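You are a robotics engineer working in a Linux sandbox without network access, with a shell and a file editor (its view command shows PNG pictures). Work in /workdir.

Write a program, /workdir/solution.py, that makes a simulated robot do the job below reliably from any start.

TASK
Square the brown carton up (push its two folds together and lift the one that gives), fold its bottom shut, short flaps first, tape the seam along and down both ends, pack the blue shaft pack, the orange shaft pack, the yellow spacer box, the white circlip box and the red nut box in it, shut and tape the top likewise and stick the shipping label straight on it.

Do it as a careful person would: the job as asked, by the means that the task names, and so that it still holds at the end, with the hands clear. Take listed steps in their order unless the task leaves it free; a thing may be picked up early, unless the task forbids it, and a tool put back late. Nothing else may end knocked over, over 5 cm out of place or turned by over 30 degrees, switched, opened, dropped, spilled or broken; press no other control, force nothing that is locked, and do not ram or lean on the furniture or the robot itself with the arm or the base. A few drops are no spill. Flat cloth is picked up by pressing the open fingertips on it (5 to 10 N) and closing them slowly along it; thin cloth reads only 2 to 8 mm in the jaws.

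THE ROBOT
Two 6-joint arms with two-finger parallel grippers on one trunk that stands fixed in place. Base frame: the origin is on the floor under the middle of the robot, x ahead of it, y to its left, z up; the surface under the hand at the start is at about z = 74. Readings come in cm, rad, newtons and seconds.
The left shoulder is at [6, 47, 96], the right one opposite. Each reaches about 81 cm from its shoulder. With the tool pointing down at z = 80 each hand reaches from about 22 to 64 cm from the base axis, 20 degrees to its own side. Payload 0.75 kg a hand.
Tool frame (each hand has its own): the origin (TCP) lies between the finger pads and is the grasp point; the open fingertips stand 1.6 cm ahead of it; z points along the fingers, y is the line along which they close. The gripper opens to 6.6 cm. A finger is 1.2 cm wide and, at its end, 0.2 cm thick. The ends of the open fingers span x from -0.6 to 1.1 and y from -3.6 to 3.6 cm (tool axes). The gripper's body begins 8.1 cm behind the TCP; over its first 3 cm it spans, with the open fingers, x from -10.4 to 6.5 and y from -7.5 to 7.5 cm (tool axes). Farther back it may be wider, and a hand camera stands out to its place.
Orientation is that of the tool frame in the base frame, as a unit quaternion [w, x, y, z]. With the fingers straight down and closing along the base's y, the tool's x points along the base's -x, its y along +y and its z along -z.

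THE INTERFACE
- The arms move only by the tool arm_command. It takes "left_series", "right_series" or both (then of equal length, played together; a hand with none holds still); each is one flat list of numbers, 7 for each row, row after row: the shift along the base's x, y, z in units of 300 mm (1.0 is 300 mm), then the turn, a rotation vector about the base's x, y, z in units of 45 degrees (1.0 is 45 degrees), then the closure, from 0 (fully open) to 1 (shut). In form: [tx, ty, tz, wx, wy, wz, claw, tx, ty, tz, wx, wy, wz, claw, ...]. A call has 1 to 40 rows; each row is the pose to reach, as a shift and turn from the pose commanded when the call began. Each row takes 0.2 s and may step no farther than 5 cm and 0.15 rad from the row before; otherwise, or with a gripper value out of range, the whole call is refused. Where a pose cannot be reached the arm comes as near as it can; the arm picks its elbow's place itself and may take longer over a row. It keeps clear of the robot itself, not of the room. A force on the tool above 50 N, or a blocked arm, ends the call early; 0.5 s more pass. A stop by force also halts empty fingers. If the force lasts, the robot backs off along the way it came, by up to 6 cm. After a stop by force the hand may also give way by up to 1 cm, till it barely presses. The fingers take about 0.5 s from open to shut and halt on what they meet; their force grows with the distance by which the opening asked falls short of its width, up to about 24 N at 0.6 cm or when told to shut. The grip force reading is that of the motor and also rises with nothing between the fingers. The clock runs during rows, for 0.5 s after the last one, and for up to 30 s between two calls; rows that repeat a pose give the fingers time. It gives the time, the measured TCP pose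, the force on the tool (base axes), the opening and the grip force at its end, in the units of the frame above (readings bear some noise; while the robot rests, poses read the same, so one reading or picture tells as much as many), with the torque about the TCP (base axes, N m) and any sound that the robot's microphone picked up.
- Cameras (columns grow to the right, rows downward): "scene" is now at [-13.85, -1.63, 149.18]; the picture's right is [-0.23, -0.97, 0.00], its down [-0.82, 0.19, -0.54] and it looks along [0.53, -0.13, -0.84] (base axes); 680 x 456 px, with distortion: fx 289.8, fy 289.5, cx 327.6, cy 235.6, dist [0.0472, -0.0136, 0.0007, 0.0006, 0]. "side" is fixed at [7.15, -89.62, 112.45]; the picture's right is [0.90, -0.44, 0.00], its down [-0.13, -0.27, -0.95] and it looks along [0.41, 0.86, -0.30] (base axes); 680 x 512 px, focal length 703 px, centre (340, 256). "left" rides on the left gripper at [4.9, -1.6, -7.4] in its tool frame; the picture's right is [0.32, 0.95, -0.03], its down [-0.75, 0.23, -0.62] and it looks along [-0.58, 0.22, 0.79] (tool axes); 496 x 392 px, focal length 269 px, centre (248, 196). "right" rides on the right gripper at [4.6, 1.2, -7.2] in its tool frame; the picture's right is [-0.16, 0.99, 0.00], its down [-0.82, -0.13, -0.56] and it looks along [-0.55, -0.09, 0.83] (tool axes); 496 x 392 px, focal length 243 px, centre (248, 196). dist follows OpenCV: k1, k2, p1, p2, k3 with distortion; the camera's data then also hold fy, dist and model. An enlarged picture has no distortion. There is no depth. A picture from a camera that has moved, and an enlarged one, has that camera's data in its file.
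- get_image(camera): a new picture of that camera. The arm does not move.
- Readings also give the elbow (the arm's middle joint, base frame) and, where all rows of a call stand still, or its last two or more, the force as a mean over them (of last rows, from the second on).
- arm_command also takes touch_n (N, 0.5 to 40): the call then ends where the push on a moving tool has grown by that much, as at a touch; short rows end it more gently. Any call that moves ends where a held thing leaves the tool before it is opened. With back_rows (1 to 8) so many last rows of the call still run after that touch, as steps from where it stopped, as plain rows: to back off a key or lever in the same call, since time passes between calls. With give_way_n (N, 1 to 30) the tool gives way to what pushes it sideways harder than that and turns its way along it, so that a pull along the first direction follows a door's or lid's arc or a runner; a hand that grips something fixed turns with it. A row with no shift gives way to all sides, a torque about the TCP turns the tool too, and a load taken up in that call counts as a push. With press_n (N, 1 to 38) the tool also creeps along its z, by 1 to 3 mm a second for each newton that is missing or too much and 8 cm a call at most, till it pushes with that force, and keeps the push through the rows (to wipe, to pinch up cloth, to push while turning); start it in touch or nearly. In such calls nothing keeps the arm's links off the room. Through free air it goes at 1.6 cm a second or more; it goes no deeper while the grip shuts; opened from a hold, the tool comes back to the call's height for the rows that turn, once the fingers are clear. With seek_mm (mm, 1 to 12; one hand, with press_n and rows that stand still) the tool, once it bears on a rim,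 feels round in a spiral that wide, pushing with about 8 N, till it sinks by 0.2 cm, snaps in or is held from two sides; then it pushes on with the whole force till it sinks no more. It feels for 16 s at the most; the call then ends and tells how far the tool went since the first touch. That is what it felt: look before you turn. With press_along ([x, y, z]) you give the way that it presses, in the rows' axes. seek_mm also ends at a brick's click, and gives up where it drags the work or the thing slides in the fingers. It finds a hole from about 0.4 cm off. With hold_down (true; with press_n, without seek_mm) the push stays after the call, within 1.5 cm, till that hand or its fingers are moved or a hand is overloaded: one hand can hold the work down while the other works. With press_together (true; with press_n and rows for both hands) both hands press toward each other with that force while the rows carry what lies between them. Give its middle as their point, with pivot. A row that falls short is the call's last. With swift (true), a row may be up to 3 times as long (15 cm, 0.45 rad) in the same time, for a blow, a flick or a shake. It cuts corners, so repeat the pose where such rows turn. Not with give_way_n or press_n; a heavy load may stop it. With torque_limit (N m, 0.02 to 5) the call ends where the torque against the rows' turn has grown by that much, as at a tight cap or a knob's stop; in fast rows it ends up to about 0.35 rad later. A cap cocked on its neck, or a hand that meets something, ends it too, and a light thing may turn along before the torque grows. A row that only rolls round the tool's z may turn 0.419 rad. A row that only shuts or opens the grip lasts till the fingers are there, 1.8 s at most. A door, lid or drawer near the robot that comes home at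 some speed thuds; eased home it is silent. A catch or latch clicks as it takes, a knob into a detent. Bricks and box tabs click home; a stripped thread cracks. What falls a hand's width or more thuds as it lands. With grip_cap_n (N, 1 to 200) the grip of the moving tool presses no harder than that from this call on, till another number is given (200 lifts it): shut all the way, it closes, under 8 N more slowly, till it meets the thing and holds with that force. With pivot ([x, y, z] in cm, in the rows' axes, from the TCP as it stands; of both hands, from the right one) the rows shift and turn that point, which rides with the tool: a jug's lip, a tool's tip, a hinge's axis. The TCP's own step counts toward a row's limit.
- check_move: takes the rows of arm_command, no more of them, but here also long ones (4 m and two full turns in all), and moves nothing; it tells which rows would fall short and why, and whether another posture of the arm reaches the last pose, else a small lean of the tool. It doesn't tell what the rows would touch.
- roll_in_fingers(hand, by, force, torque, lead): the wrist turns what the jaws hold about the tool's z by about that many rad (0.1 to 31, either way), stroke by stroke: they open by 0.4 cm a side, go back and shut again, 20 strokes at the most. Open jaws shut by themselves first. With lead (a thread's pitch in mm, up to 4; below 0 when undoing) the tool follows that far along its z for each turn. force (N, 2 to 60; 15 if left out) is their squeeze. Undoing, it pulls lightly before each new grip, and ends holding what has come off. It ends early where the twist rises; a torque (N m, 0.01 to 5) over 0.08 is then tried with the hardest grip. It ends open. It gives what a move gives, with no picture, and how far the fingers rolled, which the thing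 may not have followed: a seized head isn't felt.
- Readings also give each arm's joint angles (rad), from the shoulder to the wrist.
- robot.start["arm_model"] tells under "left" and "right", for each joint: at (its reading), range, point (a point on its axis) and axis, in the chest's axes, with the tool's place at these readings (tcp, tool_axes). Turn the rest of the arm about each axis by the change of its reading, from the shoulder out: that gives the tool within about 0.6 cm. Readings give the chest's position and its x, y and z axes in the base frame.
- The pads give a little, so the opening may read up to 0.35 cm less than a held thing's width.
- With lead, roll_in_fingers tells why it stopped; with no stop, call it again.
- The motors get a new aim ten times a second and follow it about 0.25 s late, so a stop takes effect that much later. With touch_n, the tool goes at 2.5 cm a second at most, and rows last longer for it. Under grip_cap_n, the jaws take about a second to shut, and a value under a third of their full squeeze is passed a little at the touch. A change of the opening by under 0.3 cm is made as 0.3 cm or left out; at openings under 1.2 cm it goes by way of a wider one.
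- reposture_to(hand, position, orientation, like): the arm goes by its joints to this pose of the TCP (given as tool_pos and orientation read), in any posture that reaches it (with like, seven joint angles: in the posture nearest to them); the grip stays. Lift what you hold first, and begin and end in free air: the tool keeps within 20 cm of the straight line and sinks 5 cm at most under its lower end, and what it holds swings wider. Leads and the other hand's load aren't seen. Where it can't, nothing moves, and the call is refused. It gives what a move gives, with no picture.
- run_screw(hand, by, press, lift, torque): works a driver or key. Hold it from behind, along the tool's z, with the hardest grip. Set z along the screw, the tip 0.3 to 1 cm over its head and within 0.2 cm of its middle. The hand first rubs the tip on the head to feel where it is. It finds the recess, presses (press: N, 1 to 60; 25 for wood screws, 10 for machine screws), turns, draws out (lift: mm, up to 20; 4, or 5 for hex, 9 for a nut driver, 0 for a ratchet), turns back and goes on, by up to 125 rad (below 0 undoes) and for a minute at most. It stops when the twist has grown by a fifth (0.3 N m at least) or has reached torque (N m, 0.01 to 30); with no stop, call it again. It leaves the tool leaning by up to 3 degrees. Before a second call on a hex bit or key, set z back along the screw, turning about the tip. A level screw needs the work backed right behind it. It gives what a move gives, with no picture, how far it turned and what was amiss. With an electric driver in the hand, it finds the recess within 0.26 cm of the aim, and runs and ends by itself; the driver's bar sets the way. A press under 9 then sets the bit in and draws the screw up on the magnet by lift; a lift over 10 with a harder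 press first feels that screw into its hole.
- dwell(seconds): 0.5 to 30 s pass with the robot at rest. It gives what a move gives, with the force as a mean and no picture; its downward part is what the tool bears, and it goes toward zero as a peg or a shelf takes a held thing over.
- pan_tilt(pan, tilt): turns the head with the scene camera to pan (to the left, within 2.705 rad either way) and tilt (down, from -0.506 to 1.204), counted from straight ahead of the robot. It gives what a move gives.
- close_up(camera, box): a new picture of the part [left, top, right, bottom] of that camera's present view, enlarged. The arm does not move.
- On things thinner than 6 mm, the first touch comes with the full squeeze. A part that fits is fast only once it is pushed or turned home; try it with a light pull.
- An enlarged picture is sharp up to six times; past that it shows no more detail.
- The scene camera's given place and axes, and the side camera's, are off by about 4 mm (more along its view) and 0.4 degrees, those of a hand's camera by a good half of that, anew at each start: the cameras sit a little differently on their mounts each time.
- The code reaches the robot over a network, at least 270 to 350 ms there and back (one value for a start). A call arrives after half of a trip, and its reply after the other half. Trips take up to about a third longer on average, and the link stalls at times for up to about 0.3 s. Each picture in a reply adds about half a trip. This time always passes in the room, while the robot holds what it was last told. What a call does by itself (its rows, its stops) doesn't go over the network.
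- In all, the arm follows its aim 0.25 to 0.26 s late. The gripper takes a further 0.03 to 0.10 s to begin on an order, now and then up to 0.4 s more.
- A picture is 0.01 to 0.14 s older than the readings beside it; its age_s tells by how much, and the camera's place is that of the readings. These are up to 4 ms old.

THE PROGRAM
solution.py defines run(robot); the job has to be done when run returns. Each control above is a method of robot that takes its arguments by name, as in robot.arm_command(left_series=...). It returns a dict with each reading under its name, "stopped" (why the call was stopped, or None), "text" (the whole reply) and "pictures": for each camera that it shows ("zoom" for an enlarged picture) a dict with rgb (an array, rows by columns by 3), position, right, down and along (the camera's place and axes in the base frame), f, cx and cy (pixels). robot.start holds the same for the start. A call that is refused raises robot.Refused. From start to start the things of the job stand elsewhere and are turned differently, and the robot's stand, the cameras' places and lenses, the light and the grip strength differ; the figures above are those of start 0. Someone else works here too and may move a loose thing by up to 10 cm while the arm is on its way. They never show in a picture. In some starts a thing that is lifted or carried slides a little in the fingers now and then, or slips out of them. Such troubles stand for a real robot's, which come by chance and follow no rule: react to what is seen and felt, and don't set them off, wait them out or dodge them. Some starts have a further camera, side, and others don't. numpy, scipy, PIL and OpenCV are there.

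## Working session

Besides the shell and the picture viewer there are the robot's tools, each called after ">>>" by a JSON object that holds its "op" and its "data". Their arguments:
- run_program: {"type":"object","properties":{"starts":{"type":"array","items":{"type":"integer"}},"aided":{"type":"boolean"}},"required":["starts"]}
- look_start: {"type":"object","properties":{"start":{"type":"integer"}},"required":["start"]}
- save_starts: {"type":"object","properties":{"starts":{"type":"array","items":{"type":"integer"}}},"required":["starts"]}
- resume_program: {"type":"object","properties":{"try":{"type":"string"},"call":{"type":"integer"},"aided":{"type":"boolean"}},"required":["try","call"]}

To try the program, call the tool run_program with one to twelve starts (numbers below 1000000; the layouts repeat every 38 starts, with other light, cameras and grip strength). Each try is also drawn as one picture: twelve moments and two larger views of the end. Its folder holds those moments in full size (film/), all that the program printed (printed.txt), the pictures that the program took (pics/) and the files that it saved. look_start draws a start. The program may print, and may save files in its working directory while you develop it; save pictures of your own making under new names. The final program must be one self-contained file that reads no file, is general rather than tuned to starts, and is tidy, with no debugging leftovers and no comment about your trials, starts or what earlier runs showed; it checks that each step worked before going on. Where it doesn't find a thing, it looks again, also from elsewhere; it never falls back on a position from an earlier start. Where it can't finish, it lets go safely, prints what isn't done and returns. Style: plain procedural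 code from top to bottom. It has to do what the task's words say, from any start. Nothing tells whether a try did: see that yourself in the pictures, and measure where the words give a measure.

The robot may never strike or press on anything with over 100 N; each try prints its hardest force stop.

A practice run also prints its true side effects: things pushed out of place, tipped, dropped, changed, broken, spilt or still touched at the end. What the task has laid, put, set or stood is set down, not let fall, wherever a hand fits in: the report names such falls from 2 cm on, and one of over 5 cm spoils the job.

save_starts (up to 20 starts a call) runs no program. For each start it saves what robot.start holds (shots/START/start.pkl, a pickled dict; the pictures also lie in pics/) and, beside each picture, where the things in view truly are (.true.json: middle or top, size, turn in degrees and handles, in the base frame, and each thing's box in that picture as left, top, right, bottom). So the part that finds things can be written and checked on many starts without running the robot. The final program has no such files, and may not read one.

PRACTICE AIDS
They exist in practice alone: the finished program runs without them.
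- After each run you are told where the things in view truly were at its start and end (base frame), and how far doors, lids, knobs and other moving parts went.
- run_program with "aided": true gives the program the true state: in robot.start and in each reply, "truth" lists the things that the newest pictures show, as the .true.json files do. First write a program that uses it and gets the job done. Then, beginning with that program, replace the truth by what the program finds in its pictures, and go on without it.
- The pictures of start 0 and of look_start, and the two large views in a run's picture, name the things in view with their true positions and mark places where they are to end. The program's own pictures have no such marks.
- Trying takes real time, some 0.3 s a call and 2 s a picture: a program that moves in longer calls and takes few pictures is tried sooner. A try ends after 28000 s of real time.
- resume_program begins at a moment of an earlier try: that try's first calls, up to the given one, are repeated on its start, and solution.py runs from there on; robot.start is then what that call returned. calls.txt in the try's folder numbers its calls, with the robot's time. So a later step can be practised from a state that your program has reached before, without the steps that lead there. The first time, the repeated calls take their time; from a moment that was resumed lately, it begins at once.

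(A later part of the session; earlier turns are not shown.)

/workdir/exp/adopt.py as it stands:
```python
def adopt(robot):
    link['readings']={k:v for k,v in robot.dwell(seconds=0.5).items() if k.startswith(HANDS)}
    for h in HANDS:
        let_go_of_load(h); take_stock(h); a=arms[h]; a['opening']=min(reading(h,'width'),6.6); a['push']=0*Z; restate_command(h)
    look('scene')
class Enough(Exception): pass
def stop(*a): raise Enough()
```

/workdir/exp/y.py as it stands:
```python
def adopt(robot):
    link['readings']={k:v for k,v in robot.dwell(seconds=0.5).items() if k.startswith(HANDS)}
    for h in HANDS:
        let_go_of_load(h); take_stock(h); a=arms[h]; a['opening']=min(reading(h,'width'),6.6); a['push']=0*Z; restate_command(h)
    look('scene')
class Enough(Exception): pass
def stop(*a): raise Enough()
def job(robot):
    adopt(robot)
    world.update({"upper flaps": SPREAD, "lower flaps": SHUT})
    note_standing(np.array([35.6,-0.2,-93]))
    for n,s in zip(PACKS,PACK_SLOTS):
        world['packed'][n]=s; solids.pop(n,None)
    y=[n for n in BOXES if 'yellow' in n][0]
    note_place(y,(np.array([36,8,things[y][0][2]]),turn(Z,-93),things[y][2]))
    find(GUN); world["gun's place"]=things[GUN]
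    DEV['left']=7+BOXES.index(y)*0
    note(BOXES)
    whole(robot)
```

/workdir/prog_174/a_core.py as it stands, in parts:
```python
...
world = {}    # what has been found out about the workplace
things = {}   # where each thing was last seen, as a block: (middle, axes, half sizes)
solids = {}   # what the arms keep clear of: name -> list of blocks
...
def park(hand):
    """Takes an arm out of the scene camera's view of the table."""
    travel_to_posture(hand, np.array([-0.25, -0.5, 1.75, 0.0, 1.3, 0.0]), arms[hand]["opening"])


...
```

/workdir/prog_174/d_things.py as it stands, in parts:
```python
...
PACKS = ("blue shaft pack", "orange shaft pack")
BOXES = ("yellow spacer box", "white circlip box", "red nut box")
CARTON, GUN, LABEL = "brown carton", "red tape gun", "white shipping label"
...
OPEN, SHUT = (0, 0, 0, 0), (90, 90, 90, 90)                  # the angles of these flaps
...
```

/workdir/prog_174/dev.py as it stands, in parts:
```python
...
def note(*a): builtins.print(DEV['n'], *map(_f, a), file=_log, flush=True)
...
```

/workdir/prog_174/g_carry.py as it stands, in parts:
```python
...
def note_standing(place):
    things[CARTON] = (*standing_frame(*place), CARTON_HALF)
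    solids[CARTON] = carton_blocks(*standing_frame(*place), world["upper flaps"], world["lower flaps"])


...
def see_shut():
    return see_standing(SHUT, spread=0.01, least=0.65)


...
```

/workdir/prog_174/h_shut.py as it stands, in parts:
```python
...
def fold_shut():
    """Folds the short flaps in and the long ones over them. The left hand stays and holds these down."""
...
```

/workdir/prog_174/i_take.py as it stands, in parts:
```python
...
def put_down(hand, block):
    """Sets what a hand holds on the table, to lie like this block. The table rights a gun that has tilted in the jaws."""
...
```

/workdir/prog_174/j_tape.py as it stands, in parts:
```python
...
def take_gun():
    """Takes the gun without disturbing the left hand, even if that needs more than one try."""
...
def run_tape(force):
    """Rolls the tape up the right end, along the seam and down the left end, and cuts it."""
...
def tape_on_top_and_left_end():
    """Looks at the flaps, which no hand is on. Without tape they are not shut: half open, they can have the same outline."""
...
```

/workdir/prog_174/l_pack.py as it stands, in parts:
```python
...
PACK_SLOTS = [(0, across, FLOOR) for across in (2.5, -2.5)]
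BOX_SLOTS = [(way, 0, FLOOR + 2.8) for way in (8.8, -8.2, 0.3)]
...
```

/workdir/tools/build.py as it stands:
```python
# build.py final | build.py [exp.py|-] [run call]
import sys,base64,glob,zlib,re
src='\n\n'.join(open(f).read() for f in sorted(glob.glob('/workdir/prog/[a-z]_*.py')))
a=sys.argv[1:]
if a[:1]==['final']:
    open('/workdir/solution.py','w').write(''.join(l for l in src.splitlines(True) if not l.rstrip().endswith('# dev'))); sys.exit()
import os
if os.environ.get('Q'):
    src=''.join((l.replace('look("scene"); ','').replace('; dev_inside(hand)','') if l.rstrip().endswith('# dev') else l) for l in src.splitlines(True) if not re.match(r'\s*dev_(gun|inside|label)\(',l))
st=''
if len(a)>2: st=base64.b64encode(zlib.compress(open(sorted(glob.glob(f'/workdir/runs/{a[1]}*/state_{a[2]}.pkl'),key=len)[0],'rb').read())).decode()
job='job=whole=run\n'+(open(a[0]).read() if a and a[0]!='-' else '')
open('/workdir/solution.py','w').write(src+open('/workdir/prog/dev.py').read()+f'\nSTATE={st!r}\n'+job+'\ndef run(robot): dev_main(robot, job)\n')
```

View /workdir/v/a.png

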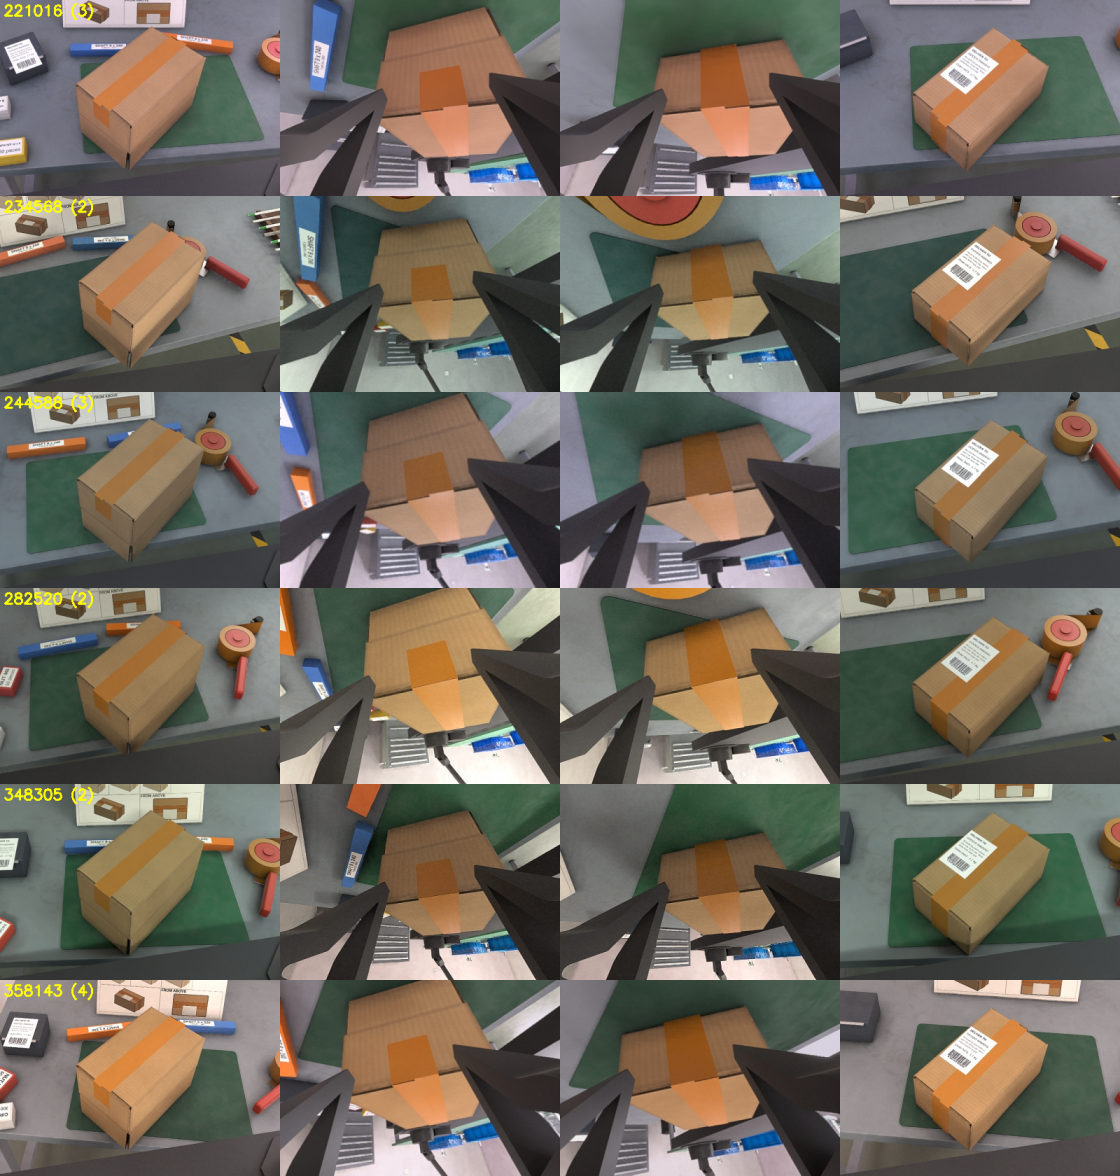

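View /workdir/v/b.png

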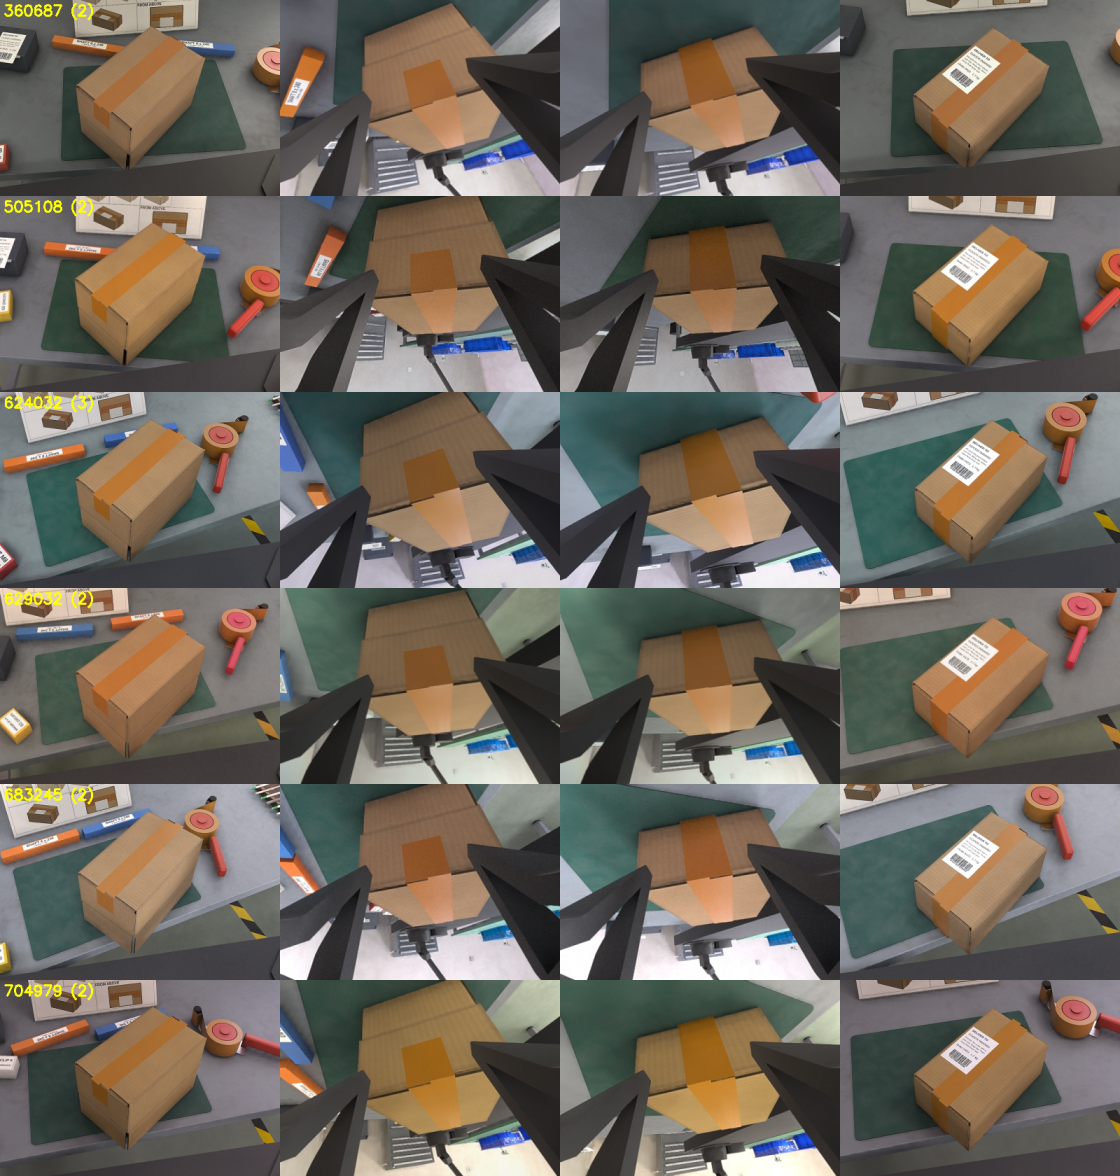

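```bash
cd /workdir && cat tools/pc.py; cat tools/check.py; for s in 282520 624032; do echo $s; awk '{print $1,$4}' runs/174_start$s/calls.txt | awk 'p2=="close_up" && $2=="close_up" {printf "%s ", $1} {p2=$2}'; echo; ls runs/174_start$s/pics | grep right.png | tr '\n' ' '; echo; done
```

```text
# pc.py RUN cols scale call... : pictures taken at these calls
import sys,glob,cv2,numpy as np
d='/workdir/runs/'+sys.argv[1]; cols=int(sys.argv[2]); sc=float(sys.argv[3])
calls=[int(l.split()[0]) for l in open(d+'/calls.txt') if l[0].isdigit() and l.split()[3] in ('close_up','get_image')]
pics=sorted((f for f in glob.glob(d+'/pics/*.png') if not f.split('/')[-1].startswith('000')),key=lambda f:int(f.split('/')[-1].split('_')[0]))
print(len(calls),len(pics)); m=dict(zip(calls[::-1],pics[::-1])); ims=[]
for c in map(int,sys.argv[4:]):
    i=cv2.resize(cv2.imread(m[c]),(int(680*sc),int(455*sc)),interpolation=cv2.INTER_AREA); cv2.putText(i,str(c),(5,22),0,0.7,(0,255,255),2); ims.append(i)
ims+=[0*ims[0]]*(-len(ims)%cols)
cv2.imwrite('/workdir/v/a.png',np.vstack([np.hstack(ims[k:k+cols]) for k in range(0,len(ims),cols)]))
# check.py RUNNO first last : per try: bottom top/left, bottom right end, top right end, final
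import sys,glob,json,numpy as np,cv2,re
dirs=sorted(glob.glob(f'/workdir/runs/{sys.argv[1]}_*'),key=lambda d:int(d.split('start')[-1]))[int(sys.argv[2]):int(sys.argv[3])]
rows=[]
for d in dirs:
    js=sorted(glob.glob(d+'/pics/*.json'),key=lambda f:int(f.split('/')[-1].split('_')[0])); js=[j for j in js if 'true' not in j]
    ends=[]
    for k,j in enumerate(js):
        if j.endswith('right.json'):
            c=json.load(open(j)); a=np.array(c['along']); p=np.array(c['position'])
            if a[:2]@[-0.61,0.79]>0.55 and -48<p[1]<-25: ends.append(k)
    pics=[js[ends[0]-1],js[ends[0]],js[ends[-1]],js[-2]]
    ims=[cv2.resize(cv2.imread(p[:-4]+'png'),(400,280),interpolation=cv2.INTER_AREA) for p in pics]
    cv2.putText(ims[0],d.split('start')[-1]+f' ({len(ends)})',(5,22),0,0.7,(0,255,255),2); rows.append(np.hstack(ims))
cv2.imwrite(f'/workdir/v/check_{sys.argv[1]}_{sys.argv[2]}.png',np.vstack(rows))
282520
8 9 10 11 12 13 14 15 16 17 131 132 133 134 135 136 137 138 139 140 141 142 143 144 230 254 293 307 324 353 354 385 394 395 396 397 398 453 454 455 456 480 489 490 491 492 515 524 539 548 566 575 590 609 644 658 676 710 711 730 749 795 796 815 833 866 867 886 906 935 936 947 948 967 987 1020 1021 1040 1057 1090 1091 1102 1103 1123 1143 1177 1178 1198 1215 1248 1249 1260 1261 1281 1299 1329 1330 1335 1349 1357 1378 
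000_right.png 1022_right.png 1024_right.png 1097_right.png 1099_right.png 1180_right.png 1182_right.png 1257_right.png 1259_right.png 1341_right.png 1343_right.png 1405_right.png 1411_right.png 1413_right.png 271_right.png 273_right.png 340_right.png 342_right.png 404_right.png 548_right.png 550_right.png 558_right.png 560_right.png 562_right.png 706_right.png 708_right.png 780_right.png 782_right.png 867_right.png 869_right.png 940_right.png 942_right.png 
624032
8 9 10 11 12 13 14 15 16 17 131 132 133 134 135 136 137 138 139 140 141 142 143 209 233 268 282 300 330 331 361 370 371 372 373 374 398 407 408 409 410 435 444 458 467 482 491 505 524 558 572 589 618 619 638 657 686 687 698 699 718 737 766 767 772 773 783 804 
000_right.png 249_right.png 251_right.png 314_right.png 316_right.png 380_right.png 426_right.png 428_right.png 436_right.png 439_right.png 441_right.png 618_right.png 620_right.png 686_right.png 688_right.png 769_right.png 771_right.png 832_right.png 
```

```bash
cd /workdir && python3 tools/pc.py 174_start624032 3 0.7 619 687 767 && cp v/a.png v/b.png && python3 tools/pc.py 174_start282520 3 0.7 711 796 867 936 1021 1091 1178 1249 1330
```

```text
233 233
351 351
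```

View /workdir/v/a.png

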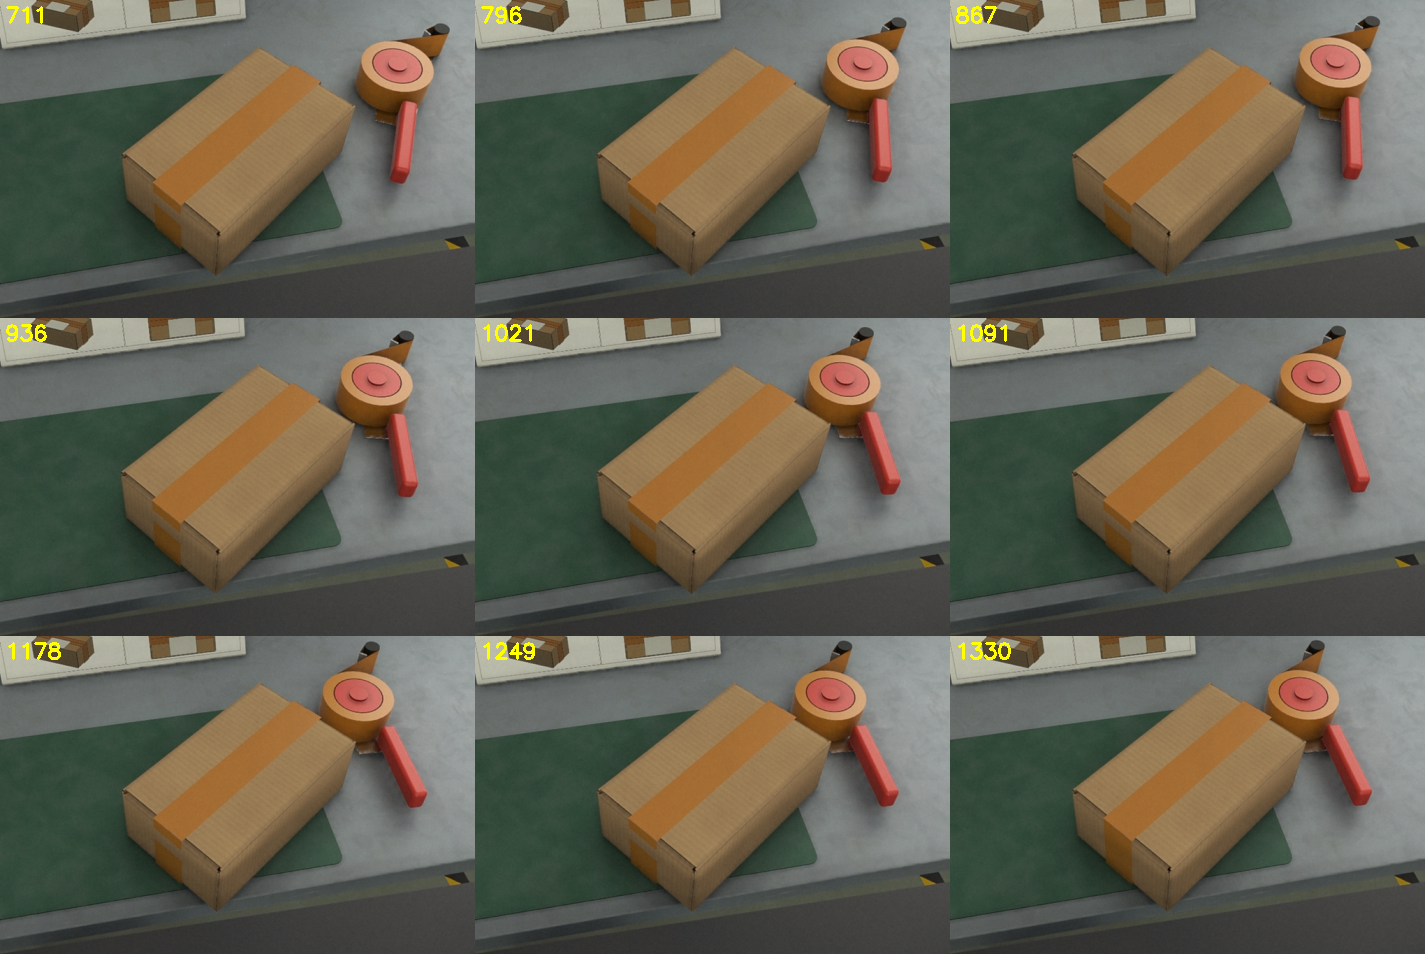

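View /workdir/v/b.png

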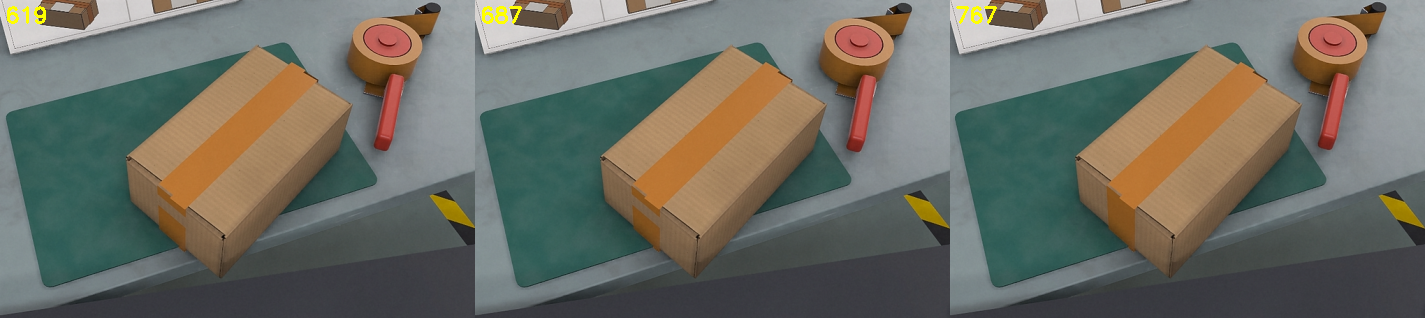

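```bash
cd /workdir; ls -l --time-style=+%H:%M runs/17[0-4]*/film.png runs/168*/film.png runs/160*/film.png | awk '{print $6,$7}' | sort | tr '\n' ';'; echo; sed -n '676,712p' runs/174_start282520/calls.txt | awk '{printf "%s:%s:%s ", $1,$2,substr($4,1,3)}'; echo; echo;  sed -n '749,796p' runs/174_start282520/calls.txt | awk '{printf "%s:%s:%s ", $1,$2,substr($4,1,3)}'; echo; echo; sed -n '1281,1330p' runs/174_start282520/calls.txt | awk '{printf "%s:%s:%s ", $1,$2,substr($4,1,3)}'
```

```text
00:00 runs/160_start189071/film.png;00:00 runs/160_start231396/film.png;00:00 runs/160_start392231/film.png;00:00 runs/160_start494744/film.png;00:00 runs/160_start519724/film.png;00:00 runs/160_start551061/film.png;00:00 runs/160_start562237/film.png;00:00 runs/160_start757433/film.png;00:00 runs/160_start768005/film.png;00:00 runs/160_start783484/film.png;00:00 runs/160_start803871/film.png;00:00 runs/160_start921150/film.png;00:00 runs/168_start231396/film.png;00:00 runs/168_start519724/film.png;00:00 runs/168_start768005/film.png;00:00 runs/168_start803871/film.png;00:00 runs/170_start231396/film.png;00:00 runs/171_start519724/film.png;00:00 runs/172_start519724/film.png;00:00 runs/173_start768005/film.png;00:00 runs/174_start221016/film.png;00:00 runs/174_start234568/film.png;00:00 runs/174_start244588/film.png;00:00 runs/174_start282520/film.png;00:00 runs/174_start348305/film.png;00:00 runs/174_start358143/film.png;00:00 runs/174_start360687/film.png;00:00 runs/174_start505108/film.png;00:00 runs/174_start624032/film.png;00:00 runs/174_start629032/film.png;00:00 runs/174_start683245/film.png;00:00 runs/174_start704979/film.png;
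676:1598.0:clo 677:1599.4:arm 678:1601.0:arm 679:1602.5:arm 680:1607.7:arm 681:1612.2:arm 682:1618.3:arm 683:1618.6:clo 684:1619.9:arm 685:1621.5:arm 686:1622.9:arm 687:1624.5:arm 688:1626.7:arm 689:1628.4:arm 690:1630.0:arm 691:1631.8:arm 692:1634.8:arm 693:1637.0:arm 694:1637.3:clo 695:1642.8:arm 696:1644.6:arm 697:1646.1:arm 698:1651.5:arm 699:1658.3:arm 700:1660.5:arm 701:1662.3:arm 702:1663.5:arm 703:1664.7:arm 704:1665.9:arm 705:1668.6:arm 706:1670.8:arm 707:1676.7:arm 708:1677.9:arm 709:1678.2:clo 710:1683.1:clo 711:1683.6:clo 712:1690.3:arm 

749:1770.8:clo 750:1772.2:arm 751:1773.8:arm 752:1779.0:arm 753:1783.5:arm 754:1789.5:arm 755:1789.8:clo 756:1791.0:arm 757:1792.7:arm 758:1794.1:arm 759:1795.7:arm 760:1797.8:arm 761:1799.4:arm 762:1801.0:arm 763:1803.0:arm 764:1805.4:arm 765:1807.6:arm 766:1808.0:clo 767:1809.9:arm 768:1811.5:arm 769:1813.4:arm 770:1815.2:arm 771:1817.0:arm 772:1818.8:arm 773:1819.8:rep 774:1828.7:arm 775:1829.7:arm 776:1831.9:arm 777:1833.7:arm 778:1835.0:arm 779:1836.2:arm 780:1837.7:arm 781:1841.2:arm 782:1843.4:arm 783:1849.5:arm 784:1850.9:arm 785:1852.1:arm 786:1853.7:arm 787:1855.5:arm 788:1856.5:rep 789:1862.2:arm 790:1863.4:arm 791:1865.0:arm 792:1866.2:arm 793:1867.8:arm 794:1868.1:clo 795:1872.6:clo 796:1873.1:clo 
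```

```bash
cd /workdir && sed -n 120,191p prog/e_calibrate.py; for f in $(grep -l "^[0-9]* rolled true" runs/1[0-6]*/log.txt | tail -3); do echo $f; grep -E "^[0-9]+ (on |rolled true|seen)" $f | tail -9 | cut -c1-200; done
```

```text
def feel_table():
    """Finds the table's height by a light touch on the flat carton, beside its left fold."""
    middle, axes, half = find(CARTON)

    def route(slant, across):
        spot = middle + axes @ [-19.5, across, 0.7]
        return [(spot + up * Z, tool(lean((spot - shoulder("left")) * FLAT, slant), x=-Z), 0) for up in (6, 0, -2)]

    def wrist_bent(option):
        return abs(postures_for("left", *(part[None] for part in route(*option)[1][:2]))[0, 0, 4]) > 0.25

    poses = route(*roomiest("left", filter(wrist_bent, itertools.product((40, 30, 50, 20), (0, -4, -9))), route, (CARTON, "table")))
    spot, fingers, _ = poses[1]
    travel("left", poses)
    move(left=[(spot + 1.5 * Z, fingers, 0)])
    for depth in (0.6, 1.1, 1.6, 2.1):
        move(step=0.5, hold=1, left=[(spot - depth * Z, fingers, 0)])
        height = pose_now("left")[0][2]
        show("touch", ["left"])  # dev
        if felt := height > spot[2] - depth + 0.55:
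            break
    move(left=[(spot + 8 * Z, fingers, 0)])
    park("left")
    if not felt or shift_between(find(CARTON), (middle, axes, half)) > 2:
        raise Trouble("the carton is not felt where it is seen")
    world.update({"table": height - 1.06 + 0.6 * fingers[2, 0], "table felt": True})
    note("table", world["table"], "by size", middle[2] - half[2])  # dev


def find_table():
    """Finds the green mat, and with it the table's edges and two places for the carton that both hands reach."""
    def shape(numbers):
        return [corners_of(np.array([*numbers[:2], world["table"] + MAT]), turn(Z, numbers[2]), [24, 15, 0])]

    middle, axes, _ = things[CARTON]
    guesses = [np.add([*middle[:2], yaw_of(axes[:, 0])], shift) for shift in itertools.product((-4, 0, 4), range(-6, 7, 3), range(-20, 21, 5))]
    view = look_closely(corners_of(*things[CARTON]), 10)
    hidden = hidden_part(view, as_parts([block for name in things for block in solids[name]]))
    (x, y, yaw), agreement, _ = best_fit(view, "green", hidden, shape, guesses, [3, 3, 10])
    dev_view("mat", view, parts=shape([x, y, yaw])); note("mat", x, y, yaw, agreement, _)  # dev
    if agreement < 0.5:
        raise Trouble("the mat is not to be found")
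    note_table(np.array([x, y, world["table"]]), turn(Z, yaw))


def note_table(mat_middle, axes):
    """The table's top goes on for 30 cm to the left of the mat, and for 3 cm in front of it."""
    world["mat"] = (mat_middle, axes, np.array([24.0, 15.0, 99.0]))
    world["table top"] = (mat_middle + 17 * axes[:, 1], axes, np.array([54.0, 35.0, 99.0]))
    front = mat_middle - 18 * axes[:, 1]
    edge = front[0] - (front[1] + 4) * axes[0, 0] / axes[1, 0]
    ahead = max(np.clip(edge - 23, -2, 0), edge - 30)
    world["packing place"] = np.array([35 + ahead, min(0.6 * ahead, max(mat_middle[1] + 19, -4)), -90])
    packs = np.vstack([outline_of(things[name]) for name in PACKS])
    steady = min(edge + 11.5, 42.0)   # nearer than this, the left hand's push would tip the carton over the mat's edge
    places = [np.array([x, np.interp(x, [39, 43], [-17, -15]), -52.5]) for x in np.maximum(np.linspace(37.5, 35, 6), steady)]
    world["taping place"] = max(places, key=lambda place: min(gap_to(packs, [(*standing_frame(*place), CARTON_HALF + 20 * Z)]).min(), 1.8))


def survey():
    """Finds all things roughly, calibrates clear of them, and then finds them exactly."""
    solids["back of the table"] = [([102, 0, 90], np.eye(3), [25, 100, 25])]
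    names = (CARTON, LABEL, GUN, *PACKS, *sorted(BOXES, key=lambda name: "white" in name))
    views = look_around()
    for name in names:
        if not searched_out(name, views):
            find(name)
    calibrate()
    feel_table()
    for name in names:
        find(name)
    find_table()
runs/123_start82/log.txt
676 on 0.51 true [ 0.22 -0.15  6.04] model [-0.22 -0.21  6.15] sent [-0.17 -0.    6.66] w 2.19 carton [ 0.04 16.46  0.07] 8 snapsnap
678 on 0.14 true [ 0.25 -0.14  6.07] model [-0.04  0.09  6.15] sent [ 0.31 -0.    6.28] w 2.2 carton [ 0.04 16.46  0.07] 8 snapsnap
680 on 0.05 true [-7.48 -0.2   6.08] model [-7.79  0.09  6.15] sent [-7.99  0.    6.2 ] w 2.2 carton [ 0.04 16.46  0.07] 11 snapsnap
682 rolled true [-12.7    0.     6.09] model [-12.86   0.27   6.06] sent [-13.3   -0.     6.15] w 2.19 carton [ 0.04 16.46  0.07] 13 snapsnap
685 seen true [-15.53  -0.43   4.5 ] model [-15.84  -0.31   4.3 ] sent [-15.66  -0.25   4.7 ] w 2.19 carton [ 0.04 16.46  0.07] 13 snapsnap
688 on -0.05 true [-14.78   0.03   4.09] model [-14.7    0.04   4.32] sent [-14.65  -0.     4.46] w 2.2 carton [ 0.04 16.46  0.07] 14 snapsnap
690 on -0.04 true [-14.79   0.01   1.65] model [-14.7   -0.01   1.97] sent [-14.66  -0.     2.25] w 2.2 carton [ 0.04 16.46  0.07] 15 snapsnap
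692 rolled true [-14.72  -0.25  -0.49] model [-14.63  -0.22  -0.19] sent [-14.7   0.    0. ] w 2.2 carton [ 0.04 16.46  0.07] 17 snapsnapsnap
696 seen true [-20.45  -0.01   0.55] model [-20.04  -0.32   0.83] sent [-20.  -0.   1.] w 2.22 carton [ 0.04 16.46  0.07] 17 snapsnapsnapsnap
runs/123_start88/log.txt
741 seen true [ 0.99 -0.33  7.16] model [ 0.81 -0.51  7.09] sent [ 0.75 -0.34  7.12] w 2.18 carton [ 0.18 16.28  0.07] 7 snap
745 on 0.23 true [ 0.79 -0.11  6.16] model [ 0.27 -0.05  6.15] sent [ 0.2  -0.    6.38] w 2.18 carton [ 0.13 16.33  0.07] 7 snap
747 on 0.10 true [-7.08  0.06  6.14] model [-7.6   0.08  6.15] sent [-7.99 -0.    6.25] w 2.18 carton [ 0.13 16.33  0.07] 10 snap
749 rolled true [-12.31  -0.13   6.09] model [-13.01   0.08   5.96] sent [-13.3   -0.     6.15] w 2.18 carton [ 0.13 16.33  0.07] 12 snap
752 seen true [-15.3   -0.12   4.84] model [-15.77   0.02   4.45] sent [-15.65   0.13   4.7 ] w 2.18 carton [ 0.13 16.33  0.07] 12 snap
755 on 0.11 true [-14.83  -0.23   4.1 ] model [-14.7   -0.03   4.18] sent [-14.81   0.     4.27] w 2.22 carton [ 0.13 16.33  0.07] 13 snap
757 on 0.15 true [-14.91  -0.39   1.62] model [-14.7   -0.32   1.73] sent [-14.85  -0.     2.01] w 2.22 carton [ 0.13 16.33  0.07] 14 snap
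759 rolled true [-14.77  -0.21  -0.48] model [-14.67  -0.14  -0.26] sent [-14.7   0.   -0. ] w 2.22 carton [ 0.13 16.33  0.07] 16 snapsnap
763 seen true [-20.33  -0.12   0.71] model [-20.18  -0.31   0.75] sent [-20.   0.   1.] w 2.22 carton [ 0.13 16.33  0.07] 16 snapsnapsnap
runs/123_start92/log.txt
693 on 0.54 true [ 0.4  -0.33  6.08] model [-0.04 -0.15  6.15] sent [-0.22 -0.    6.69] w 2.18 carton [ 0.44 16.33 -0.03] 7 
695 on 0.19 true [ 0.35 -0.14  6.07] model [-0.02  0.11  6.15] sent [ 0.24 -0.    6.33] w 2.18 carton [ 0.44 16.33 -0.03] 7 
697 on 0.01 true [-7.5   0.03  6.02] model [-7.67  0.13  6.15] sent [-8.    0.    6.16] w 2.18 carton [ 0.44 16.33 -0.03] 11 
699 rolled true [-12.5   -0.18   6.09] model [-12.94   0.12   6.07] sent [-13.3   -0.     6.15] w 2.18 carton [ 0.44 16.33 -0.03] 13 
702 seen true [-15.74  -0.41   4.41] model [-16.16  -0.26   4.34] sent [-16.05  -0.12   4.67] w 2.18 carton [ 0.44 16.33 -0.03] 13 
705 on -0.39 true [-14.73   0.04   3.94] model [-14.7    0.08   4.56] sent [-14.32  -0.     4.85] w 2.21 carton [ 0.44 16.33 -0.03] 14 
707 on 0.03 true [-14.9   -0.11   1.03] model [-14.7    0.04   1.68] sent [-14.73   0.     2.16] w 2.21 carton [ 0.44 16.33 -0.03] 15 
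709 rolled true [-14.86  -0.05  -0.88] model [-14.74   0.    -0.14] sent [-14.7  -0.   -0. ] w 2.21 carton [ 0.44 16.33 -0.03] 17 snap
713 seen true [-20.63  -0.39   0.11] model [-20.92  -0.43   0.5 ] sent [-20.86  -0.2    0.84] w 2.21 carton [ 0.44 16.33 -0.03] 17 snapsnap
```

```bash
cd /workdir && grep -n "robot.start\|\.start\b" prog/[a-n]_*.py; cat exp/adopt.py > exp/y.py; cat >> exp/y.py <<'EOF'
def job(robot):
    global make_room
    make_room=stop; whole(robot)
EOF
Q=1 python3 tools/build.py exp/y.py
```

```text
prog/a_core.py:607:    link.update(robot=robot, readings={key: value for key, value in robot.start.items() if key.startswith(HANDS)})
```

>>> {"op": "resume_program", "data": {"try": "174_start282520", "call": 1, "aided": true}}

```text
start 282520: the program ran to its end; ended at 296 s after 139 calls; force stops 0; side effects: none; picture: runs/175_start282520/film.png
truly, at the start (base frame, cm): brown carton middle [41.9, 2.9, 74.5], turned -89.0 degrees; blue shaft pack middle [59.1, 10.3, 75.5], turned 95.0 degrees; brown carton inside top [37.5, 2.8, 82.6], turned -89.0 degrees; orange shaft pack middle [62.3, -17.7, 75.5], turned -96.0 degrees; yellow spacer box middle [39.1, 34.8, 75.9], turned 21.0 degrees; white circlip box middle [30.5, 29.1, 75.9], turned 78.0 degrees; red nut box middle [47.6, 24.7, 75.9], turned -15.0 degrees; shipping label middle [50.9, 36.1, 81.6], turned -89.0 degrees; brown carton back bottom flap middle [33.2, -13.3, 75.4], turned to 0.0 degrees (shut 90.0, open 0.0); brown carton back wall middle [42.3, -13.1, 75.4], turned to 178.0 degrees (shut 90.0, open 0.0); brown carton front bottom flap middle [32.8, 2.7, 74.5], turned to 0.0 degrees (shut 90.0, open 0.0); brown carton left bottom flap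 middle [33.1, 8.2, 75.1], turned to 0.0 degrees (shut 90.0, open 0.0); brown carton back top flap middle [51.4, -12.9, 75.4], turned to 0.0 degrees (shut 90.0, open 0.0); brown carton left wall middle [41.8, 8.4, 75.1], turned to 2.0 degrees (shut 90.0, open 0.0); brown carton front top flap middle [51.1, 3.1, 74.5], turned to 0.0 degrees (shut 90.0, open 0.0); brown carton left top flap middle [50.6, 8.6, 75.1], turned to 0.0 degrees (shut 90.0, open 0.0)
truly, at the end (base frame, cm): brown carton middle [42.1, 2.7, 74.5], turned -89.0 degrees; blue shaft pack middle [59.1, 10.3, 75.5], turned 95.0 degrees; brown carton inside top [37.6, 2.6, 82.6], turned -89.0 degrees; orange shaft pack middle [62.3, -17.7, 75.5], turned -96.0 degrees; yellow spacer box middle [39.1, 34.8, 75.9], turned 21.0 degrees; white circlip box middle [30.5, 29.1, 75.9], turned 78.0 degrees; red nut box middle [47.6, 24.7, 75.9], turned -15.0 degrees; shipping label middle [50.9, 36.1, 81.6], turned -89.0 degrees; red tape gun middle [46.3, -40.9, 77.0], turned -41.0 degrees
truly, parts that move: brown carton back bottom flap turns from 90 (shut) to 0 (open) degrees: 0 at the start, 0 to 0 on the way, 0 at the end; brown carton back wall turns from 90 (shut) to 0 (open) degrees: 178 at the start, 178 to 178 on the way, 178 at the end; brown carton front bottom flap turns from 90 (shut) to 0 (open) degrees: 0 at the start, 0 to 0 on the way, 0 at the end; brown carton left bottom flap turns from 90 (shut) to 0 (open) degrees: 0 at the start, 0 to 0 on the way, 0 at the end; brown carton back top flap turns from 90 (shut) to 0 (open) degrees: 0 at the start, 0 to 0 on the way, 0 at the end; brown carton left wall turns from 90 (shut) to 0 (open) degrees: 2 at the start, 2 to 2 on the way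, 2 at the end; brown carton front top flap turns from 90 (shut) to 0 (open) degrees: 0 at the start, 0 to 0 on the way, 0 at the end; brown carton left top flap turns from 90 (shut) to 0 (open) degrees: 0 at the start, 0 to 0 on the way, 0 at the end
```

```bash
cd /workdir; ls runs/175*/state*; tail -14 runs/175*/log.txt | cut -c1-200; sed -n '640,680p' runs/174_start282520/calls.txt | awk '{printf "%s:%s:%s ", $1,$2,substr($4,1,3)}'; sed -n '712,750p' runs/174_start282520/calls.txt | awk '{printf "%s:%s:%s ", $1,$2,substr($4,1,3)}'; python3 tools/pc.py 174_start282520 3 0.7 676 683 694 709 755 766 1305 1312 1328
```

```text
runs/175_start282520/state_139.pkl
128 OFF POSTURE left [ 0.82  0.24  2.21  0.1   0.   -0.19] [ 0.82  0.24  2.21  0.61  0.   -0.7 ]
130 table 74.18 by size 74.53
131 spotted brown carton scene 1.00 1.00 [42.23 -5.19 74.95] -88.90 err [-0.    0.11  0.15] 0.10
132 spotted white shipping label scene 0.99 0.99 [50.71 36.14 81.68] 1.50 err [-0.19 -0.07 -0.07] 0.50
133 spotted red tape gun scene 1.00 1.00 [ 46.33 -40.95  77.08] -41.30 err [ 0.04 -0.16 -0.07] -0.30
134 spotted blue shaft pack scene 1.00 1.00 [58.9  10.38 75.58] -84.60 err [-0.19 -0.03 -0.07] 0.40
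135 spotted orange shaft pack scene 1.00 1.00 [ 62.25 -17.56  75.58] -96.10 err [-0.04  0.03 -0.07] -0.10
136 spotted yellow spacer box scene 0.95 0.95 [38.85 34.8  76.08] -159.60 err [-0.24 -0.11  0.03] -0.60
137 spotted red nut box scene 1.00 1.00 [47.37 24.73 76.08] -15.30 err [-0.22 -0.08  0.03] -0.30
138 spotted white circlip box scene 1.00 1.00 [30.39 29.11 76.04] -102.30 err [-0.11 -0.1  -0.  ] -0.30
139 mat 41.81 -5.06 -88.60 0.97 0.69
139 CKPT making room t 287.70 cpu 39.67
139 CRASH Enough  (job:3041 run:2926 stop:3038)
139 CKPT end t 287.70 cpu 39.67
640:1515.2:arm 641:1516.6:arm 642:1523.7:arm 643:1524.0:clo 644:1524.7:clo 645:1531.3:arm 646:1532.5:arm 647:1532.8:get 648:1535.5:arm 649:1535.8:get 650:1538.0:arm 651:1539.8:arm 652:1541.8:arm 653:1546.3:arm 654:1552.7:arm 655:1553.0:clo 656:1559.1:arm 657:1559.4:clo 658:1559.9:clo 659:1561.4:arm 660:1563.6:arm 661:1565.7:arm 662:1567.5:arm 663:1574.2:arm 664:1574.5:clo 665:1575.8:arm 666:1577.5:arm 667:1579.0:arm 668:1584.0:arm 669:1585.9:arm 670:1588.1:arm 671:1592.2:arm 672:1593.8:arm 673:1595.6:arm 674:1597.1:arm 675:1597.4:clo 676:1598.0:clo 677:1599.4:arm 678:1601.0:arm 679:1602.5:arm 680:1607.7:arm 712:1690.3:arm 713:1690.7:clo 714:1693.1:arm 715:1694.9:arm 716:1695.2:clo 717:1701.5:arm 718:1703.1:arm 719:1703.4:get 720:1706.1:arm 721:1706.4:get 722:1708.6:arm 723:1710.4:arm 724:1712.5:arm 725:1716.9:arm 726:1723.4:arm 727:1723.7:clo 728:1729.8:arm 729:1730.1:clo 730:1730.7:clo 731:1732.2:arm 732:1734.5:arm 733:1735.9:arm 734:1737.9:arm 735:1739.7:arm 736:1746.2:arm 737:1746.6:clo 738:1748.3:arm 739:1750.1:arm 740:1751.7:arm 741:1756.8:arm 742:1758.7:arm 743:1760.9:arm 744:1765.0:arm 745:1766.6:arm 746:1768.4:arm 747:1769.9:arm 748:1770.2:clo 749:1770.8:clo 750:1772.2:arm 351 351
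```

View /workdir/v/a.png

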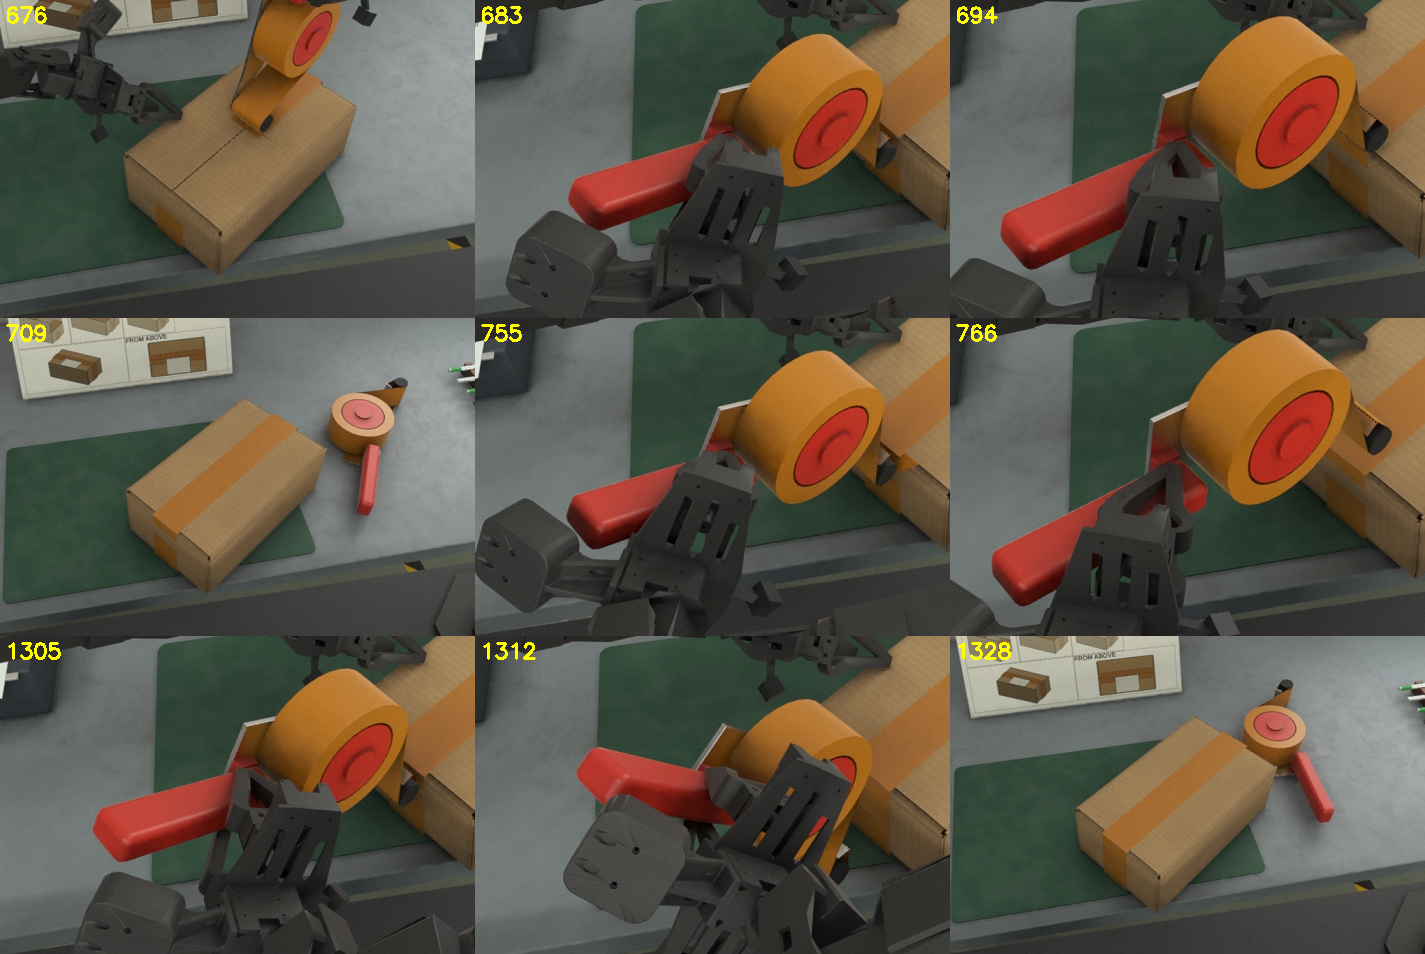

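```bash
cd /workdir && cat exp/adopt.py > exp/y.py; cat >> exp/y.py <<'EOF'
def setup(robot):
    adopt(robot)
    world.update({"upper flaps": SHUT, "lower flaps": SHUT, "corner angle": 90})
    note_standing(world["taping place"])
    for n,s in zip(PACKS+BOXES,PACK_SLOTS+BOX_SLOTS):
        world['packed'][n]=s; solids.pop(n,None)
    see_shut(); see_shut()
def job(robot):
    setup(robot); fold_shut(); take_gun(); run_tape(7); put_down("right", things[GUN]); park("right"); note(tape_on_top_and_left_end())
EOF
python3 tools/build.py exp/y.py 175_start282520 139
```

```text
(no output)
```

>>> {"op": "resume_program", "data": {"try": "174_start282520", "call": 711, "aided": true}}

```text
start 282520: the program ran to its end; ended at 1874 s after 102 calls; force stops 0; side effects: none; picture: runs/176_start282520/film.png
truly, at the start (base frame, cm): brown carton middle [41.9, 2.9, 74.5], turned -89.0 degrees; blue shaft pack middle [59.1, 10.3, 75.5], turned 95.0 degrees; brown carton inside top [37.5, 2.8, 82.6], turned -89.0 degrees; orange shaft pack middle [62.3, -17.7, 75.5], turned -96.0 degrees; yellow spacer box middle [39.1, 34.8, 75.9], turned 21.0 degrees; white circlip box middle [30.5, 29.1, 75.9], turned 78.0 degrees; red nut box middle [47.6, 24.7, 75.9], turned -15.0 degrees; shipping label middle [50.9, 36.1, 81.6], turned -89.0 degrees; brown carton back bottom flap middle [33.2, -13.3, 75.4], turned to 0.0 degrees (shut 90.0, open 0.0); brown carton back wall middle [42.3, -13.1, 75.4], turned to 178.0 degrees (shut 90.0, open 0.0); brown carton front bottom flap middle [32.8, 2.7, 74.5], turned to 0.0 degrees (shut 90.0, open 0.0); brown carton left bottom flap middle [33.1, 8.2, 75.1], turned to 0.0 degrees (shut 90.0, open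 0.0); brown carton back top flap middle [51.4, -12.9, 75.4], turned to 0.0 degrees (shut 90.0, open 0.0); brown carton left wall middle [41.8, 8.4, 75.1], turned to 2.0 degrees (shut 90.0, open 0.0); brown carton front top flap middle [51.1, 3.1, 74.5], turned to 0.0 degrees (shut 90.0, open 0.0); brown carton left top flap middle [50.6, 8.6, 75.1], turned to 0.0 degrees (shut 90.0, open 0.0)
truly, at the end (base frame, cm): brown carton middle [44.3, -12.1, 79.5], turned -53.0 degrees; blue shaft pack middle [35.5, -18.8, 76.4], turned 128.0 degrees; brown carton inside top [37.8, -17.0, 75.1], turned -53.0 degrees; orange shaft pack middle [39.8, -15.7, 76.4], turned -48.0 degrees; yellow spacer box middle [43.0, -23.8, 79.6], turned -53.0 degrees; white circlip box middle [32.8, -10.2, 79.6], turned -53.0 degrees; red nut box middle [37.8, -17.1, 79.6], turned 127.0 degrees; shipping label middle [50.9, 36.2, 81.6], turned -89.0 degrees; red tape gun middle [47.0, -43.0, 77.0], turned -20.0 degrees
truly, parts that move: brown carton back bottom flap turns from 90 (shut) to 0 (open) degrees: 0 at the start, 0 to 90.3 on the way, 90 at the end; brown carton back wall turns from 90 (shut) to 0 (open) degrees: 178 at the start, 45 to 178 on the way, 90.2 at the end; brown carton front bottom flap turns from 90 (shut) to 0 (open) degrees: 0 at the start, 0 to 90.3 on the way, 90 at the end; brown carton left bottom flap turns from 90 (shut) to 0 (open) degrees: 0 at the start, -15 to 102 on the way, 89.7 at the end; brown carton back top flap turns from 90 (shut) to 0 (open) degrees: 0 at the start, -9.6 to 90.3 on the way, 90.2 at the end; brown carton left wall turns from 90 (shut) to 0 (open) degrees: 2 at the start, 2 to 135 on the way, 89.8 at the end; brown carton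 front top flap turns from 90 (shut) to 0 (open) degrees: 0 at the start, -9.7 to 90.3 on the way, 90.2 at the end; brown carton left top flap turns from 90 (shut) to 0 (open) degrees: 0 at the start, -15.1 to 101.3 on the way, 89.9 at the end
```

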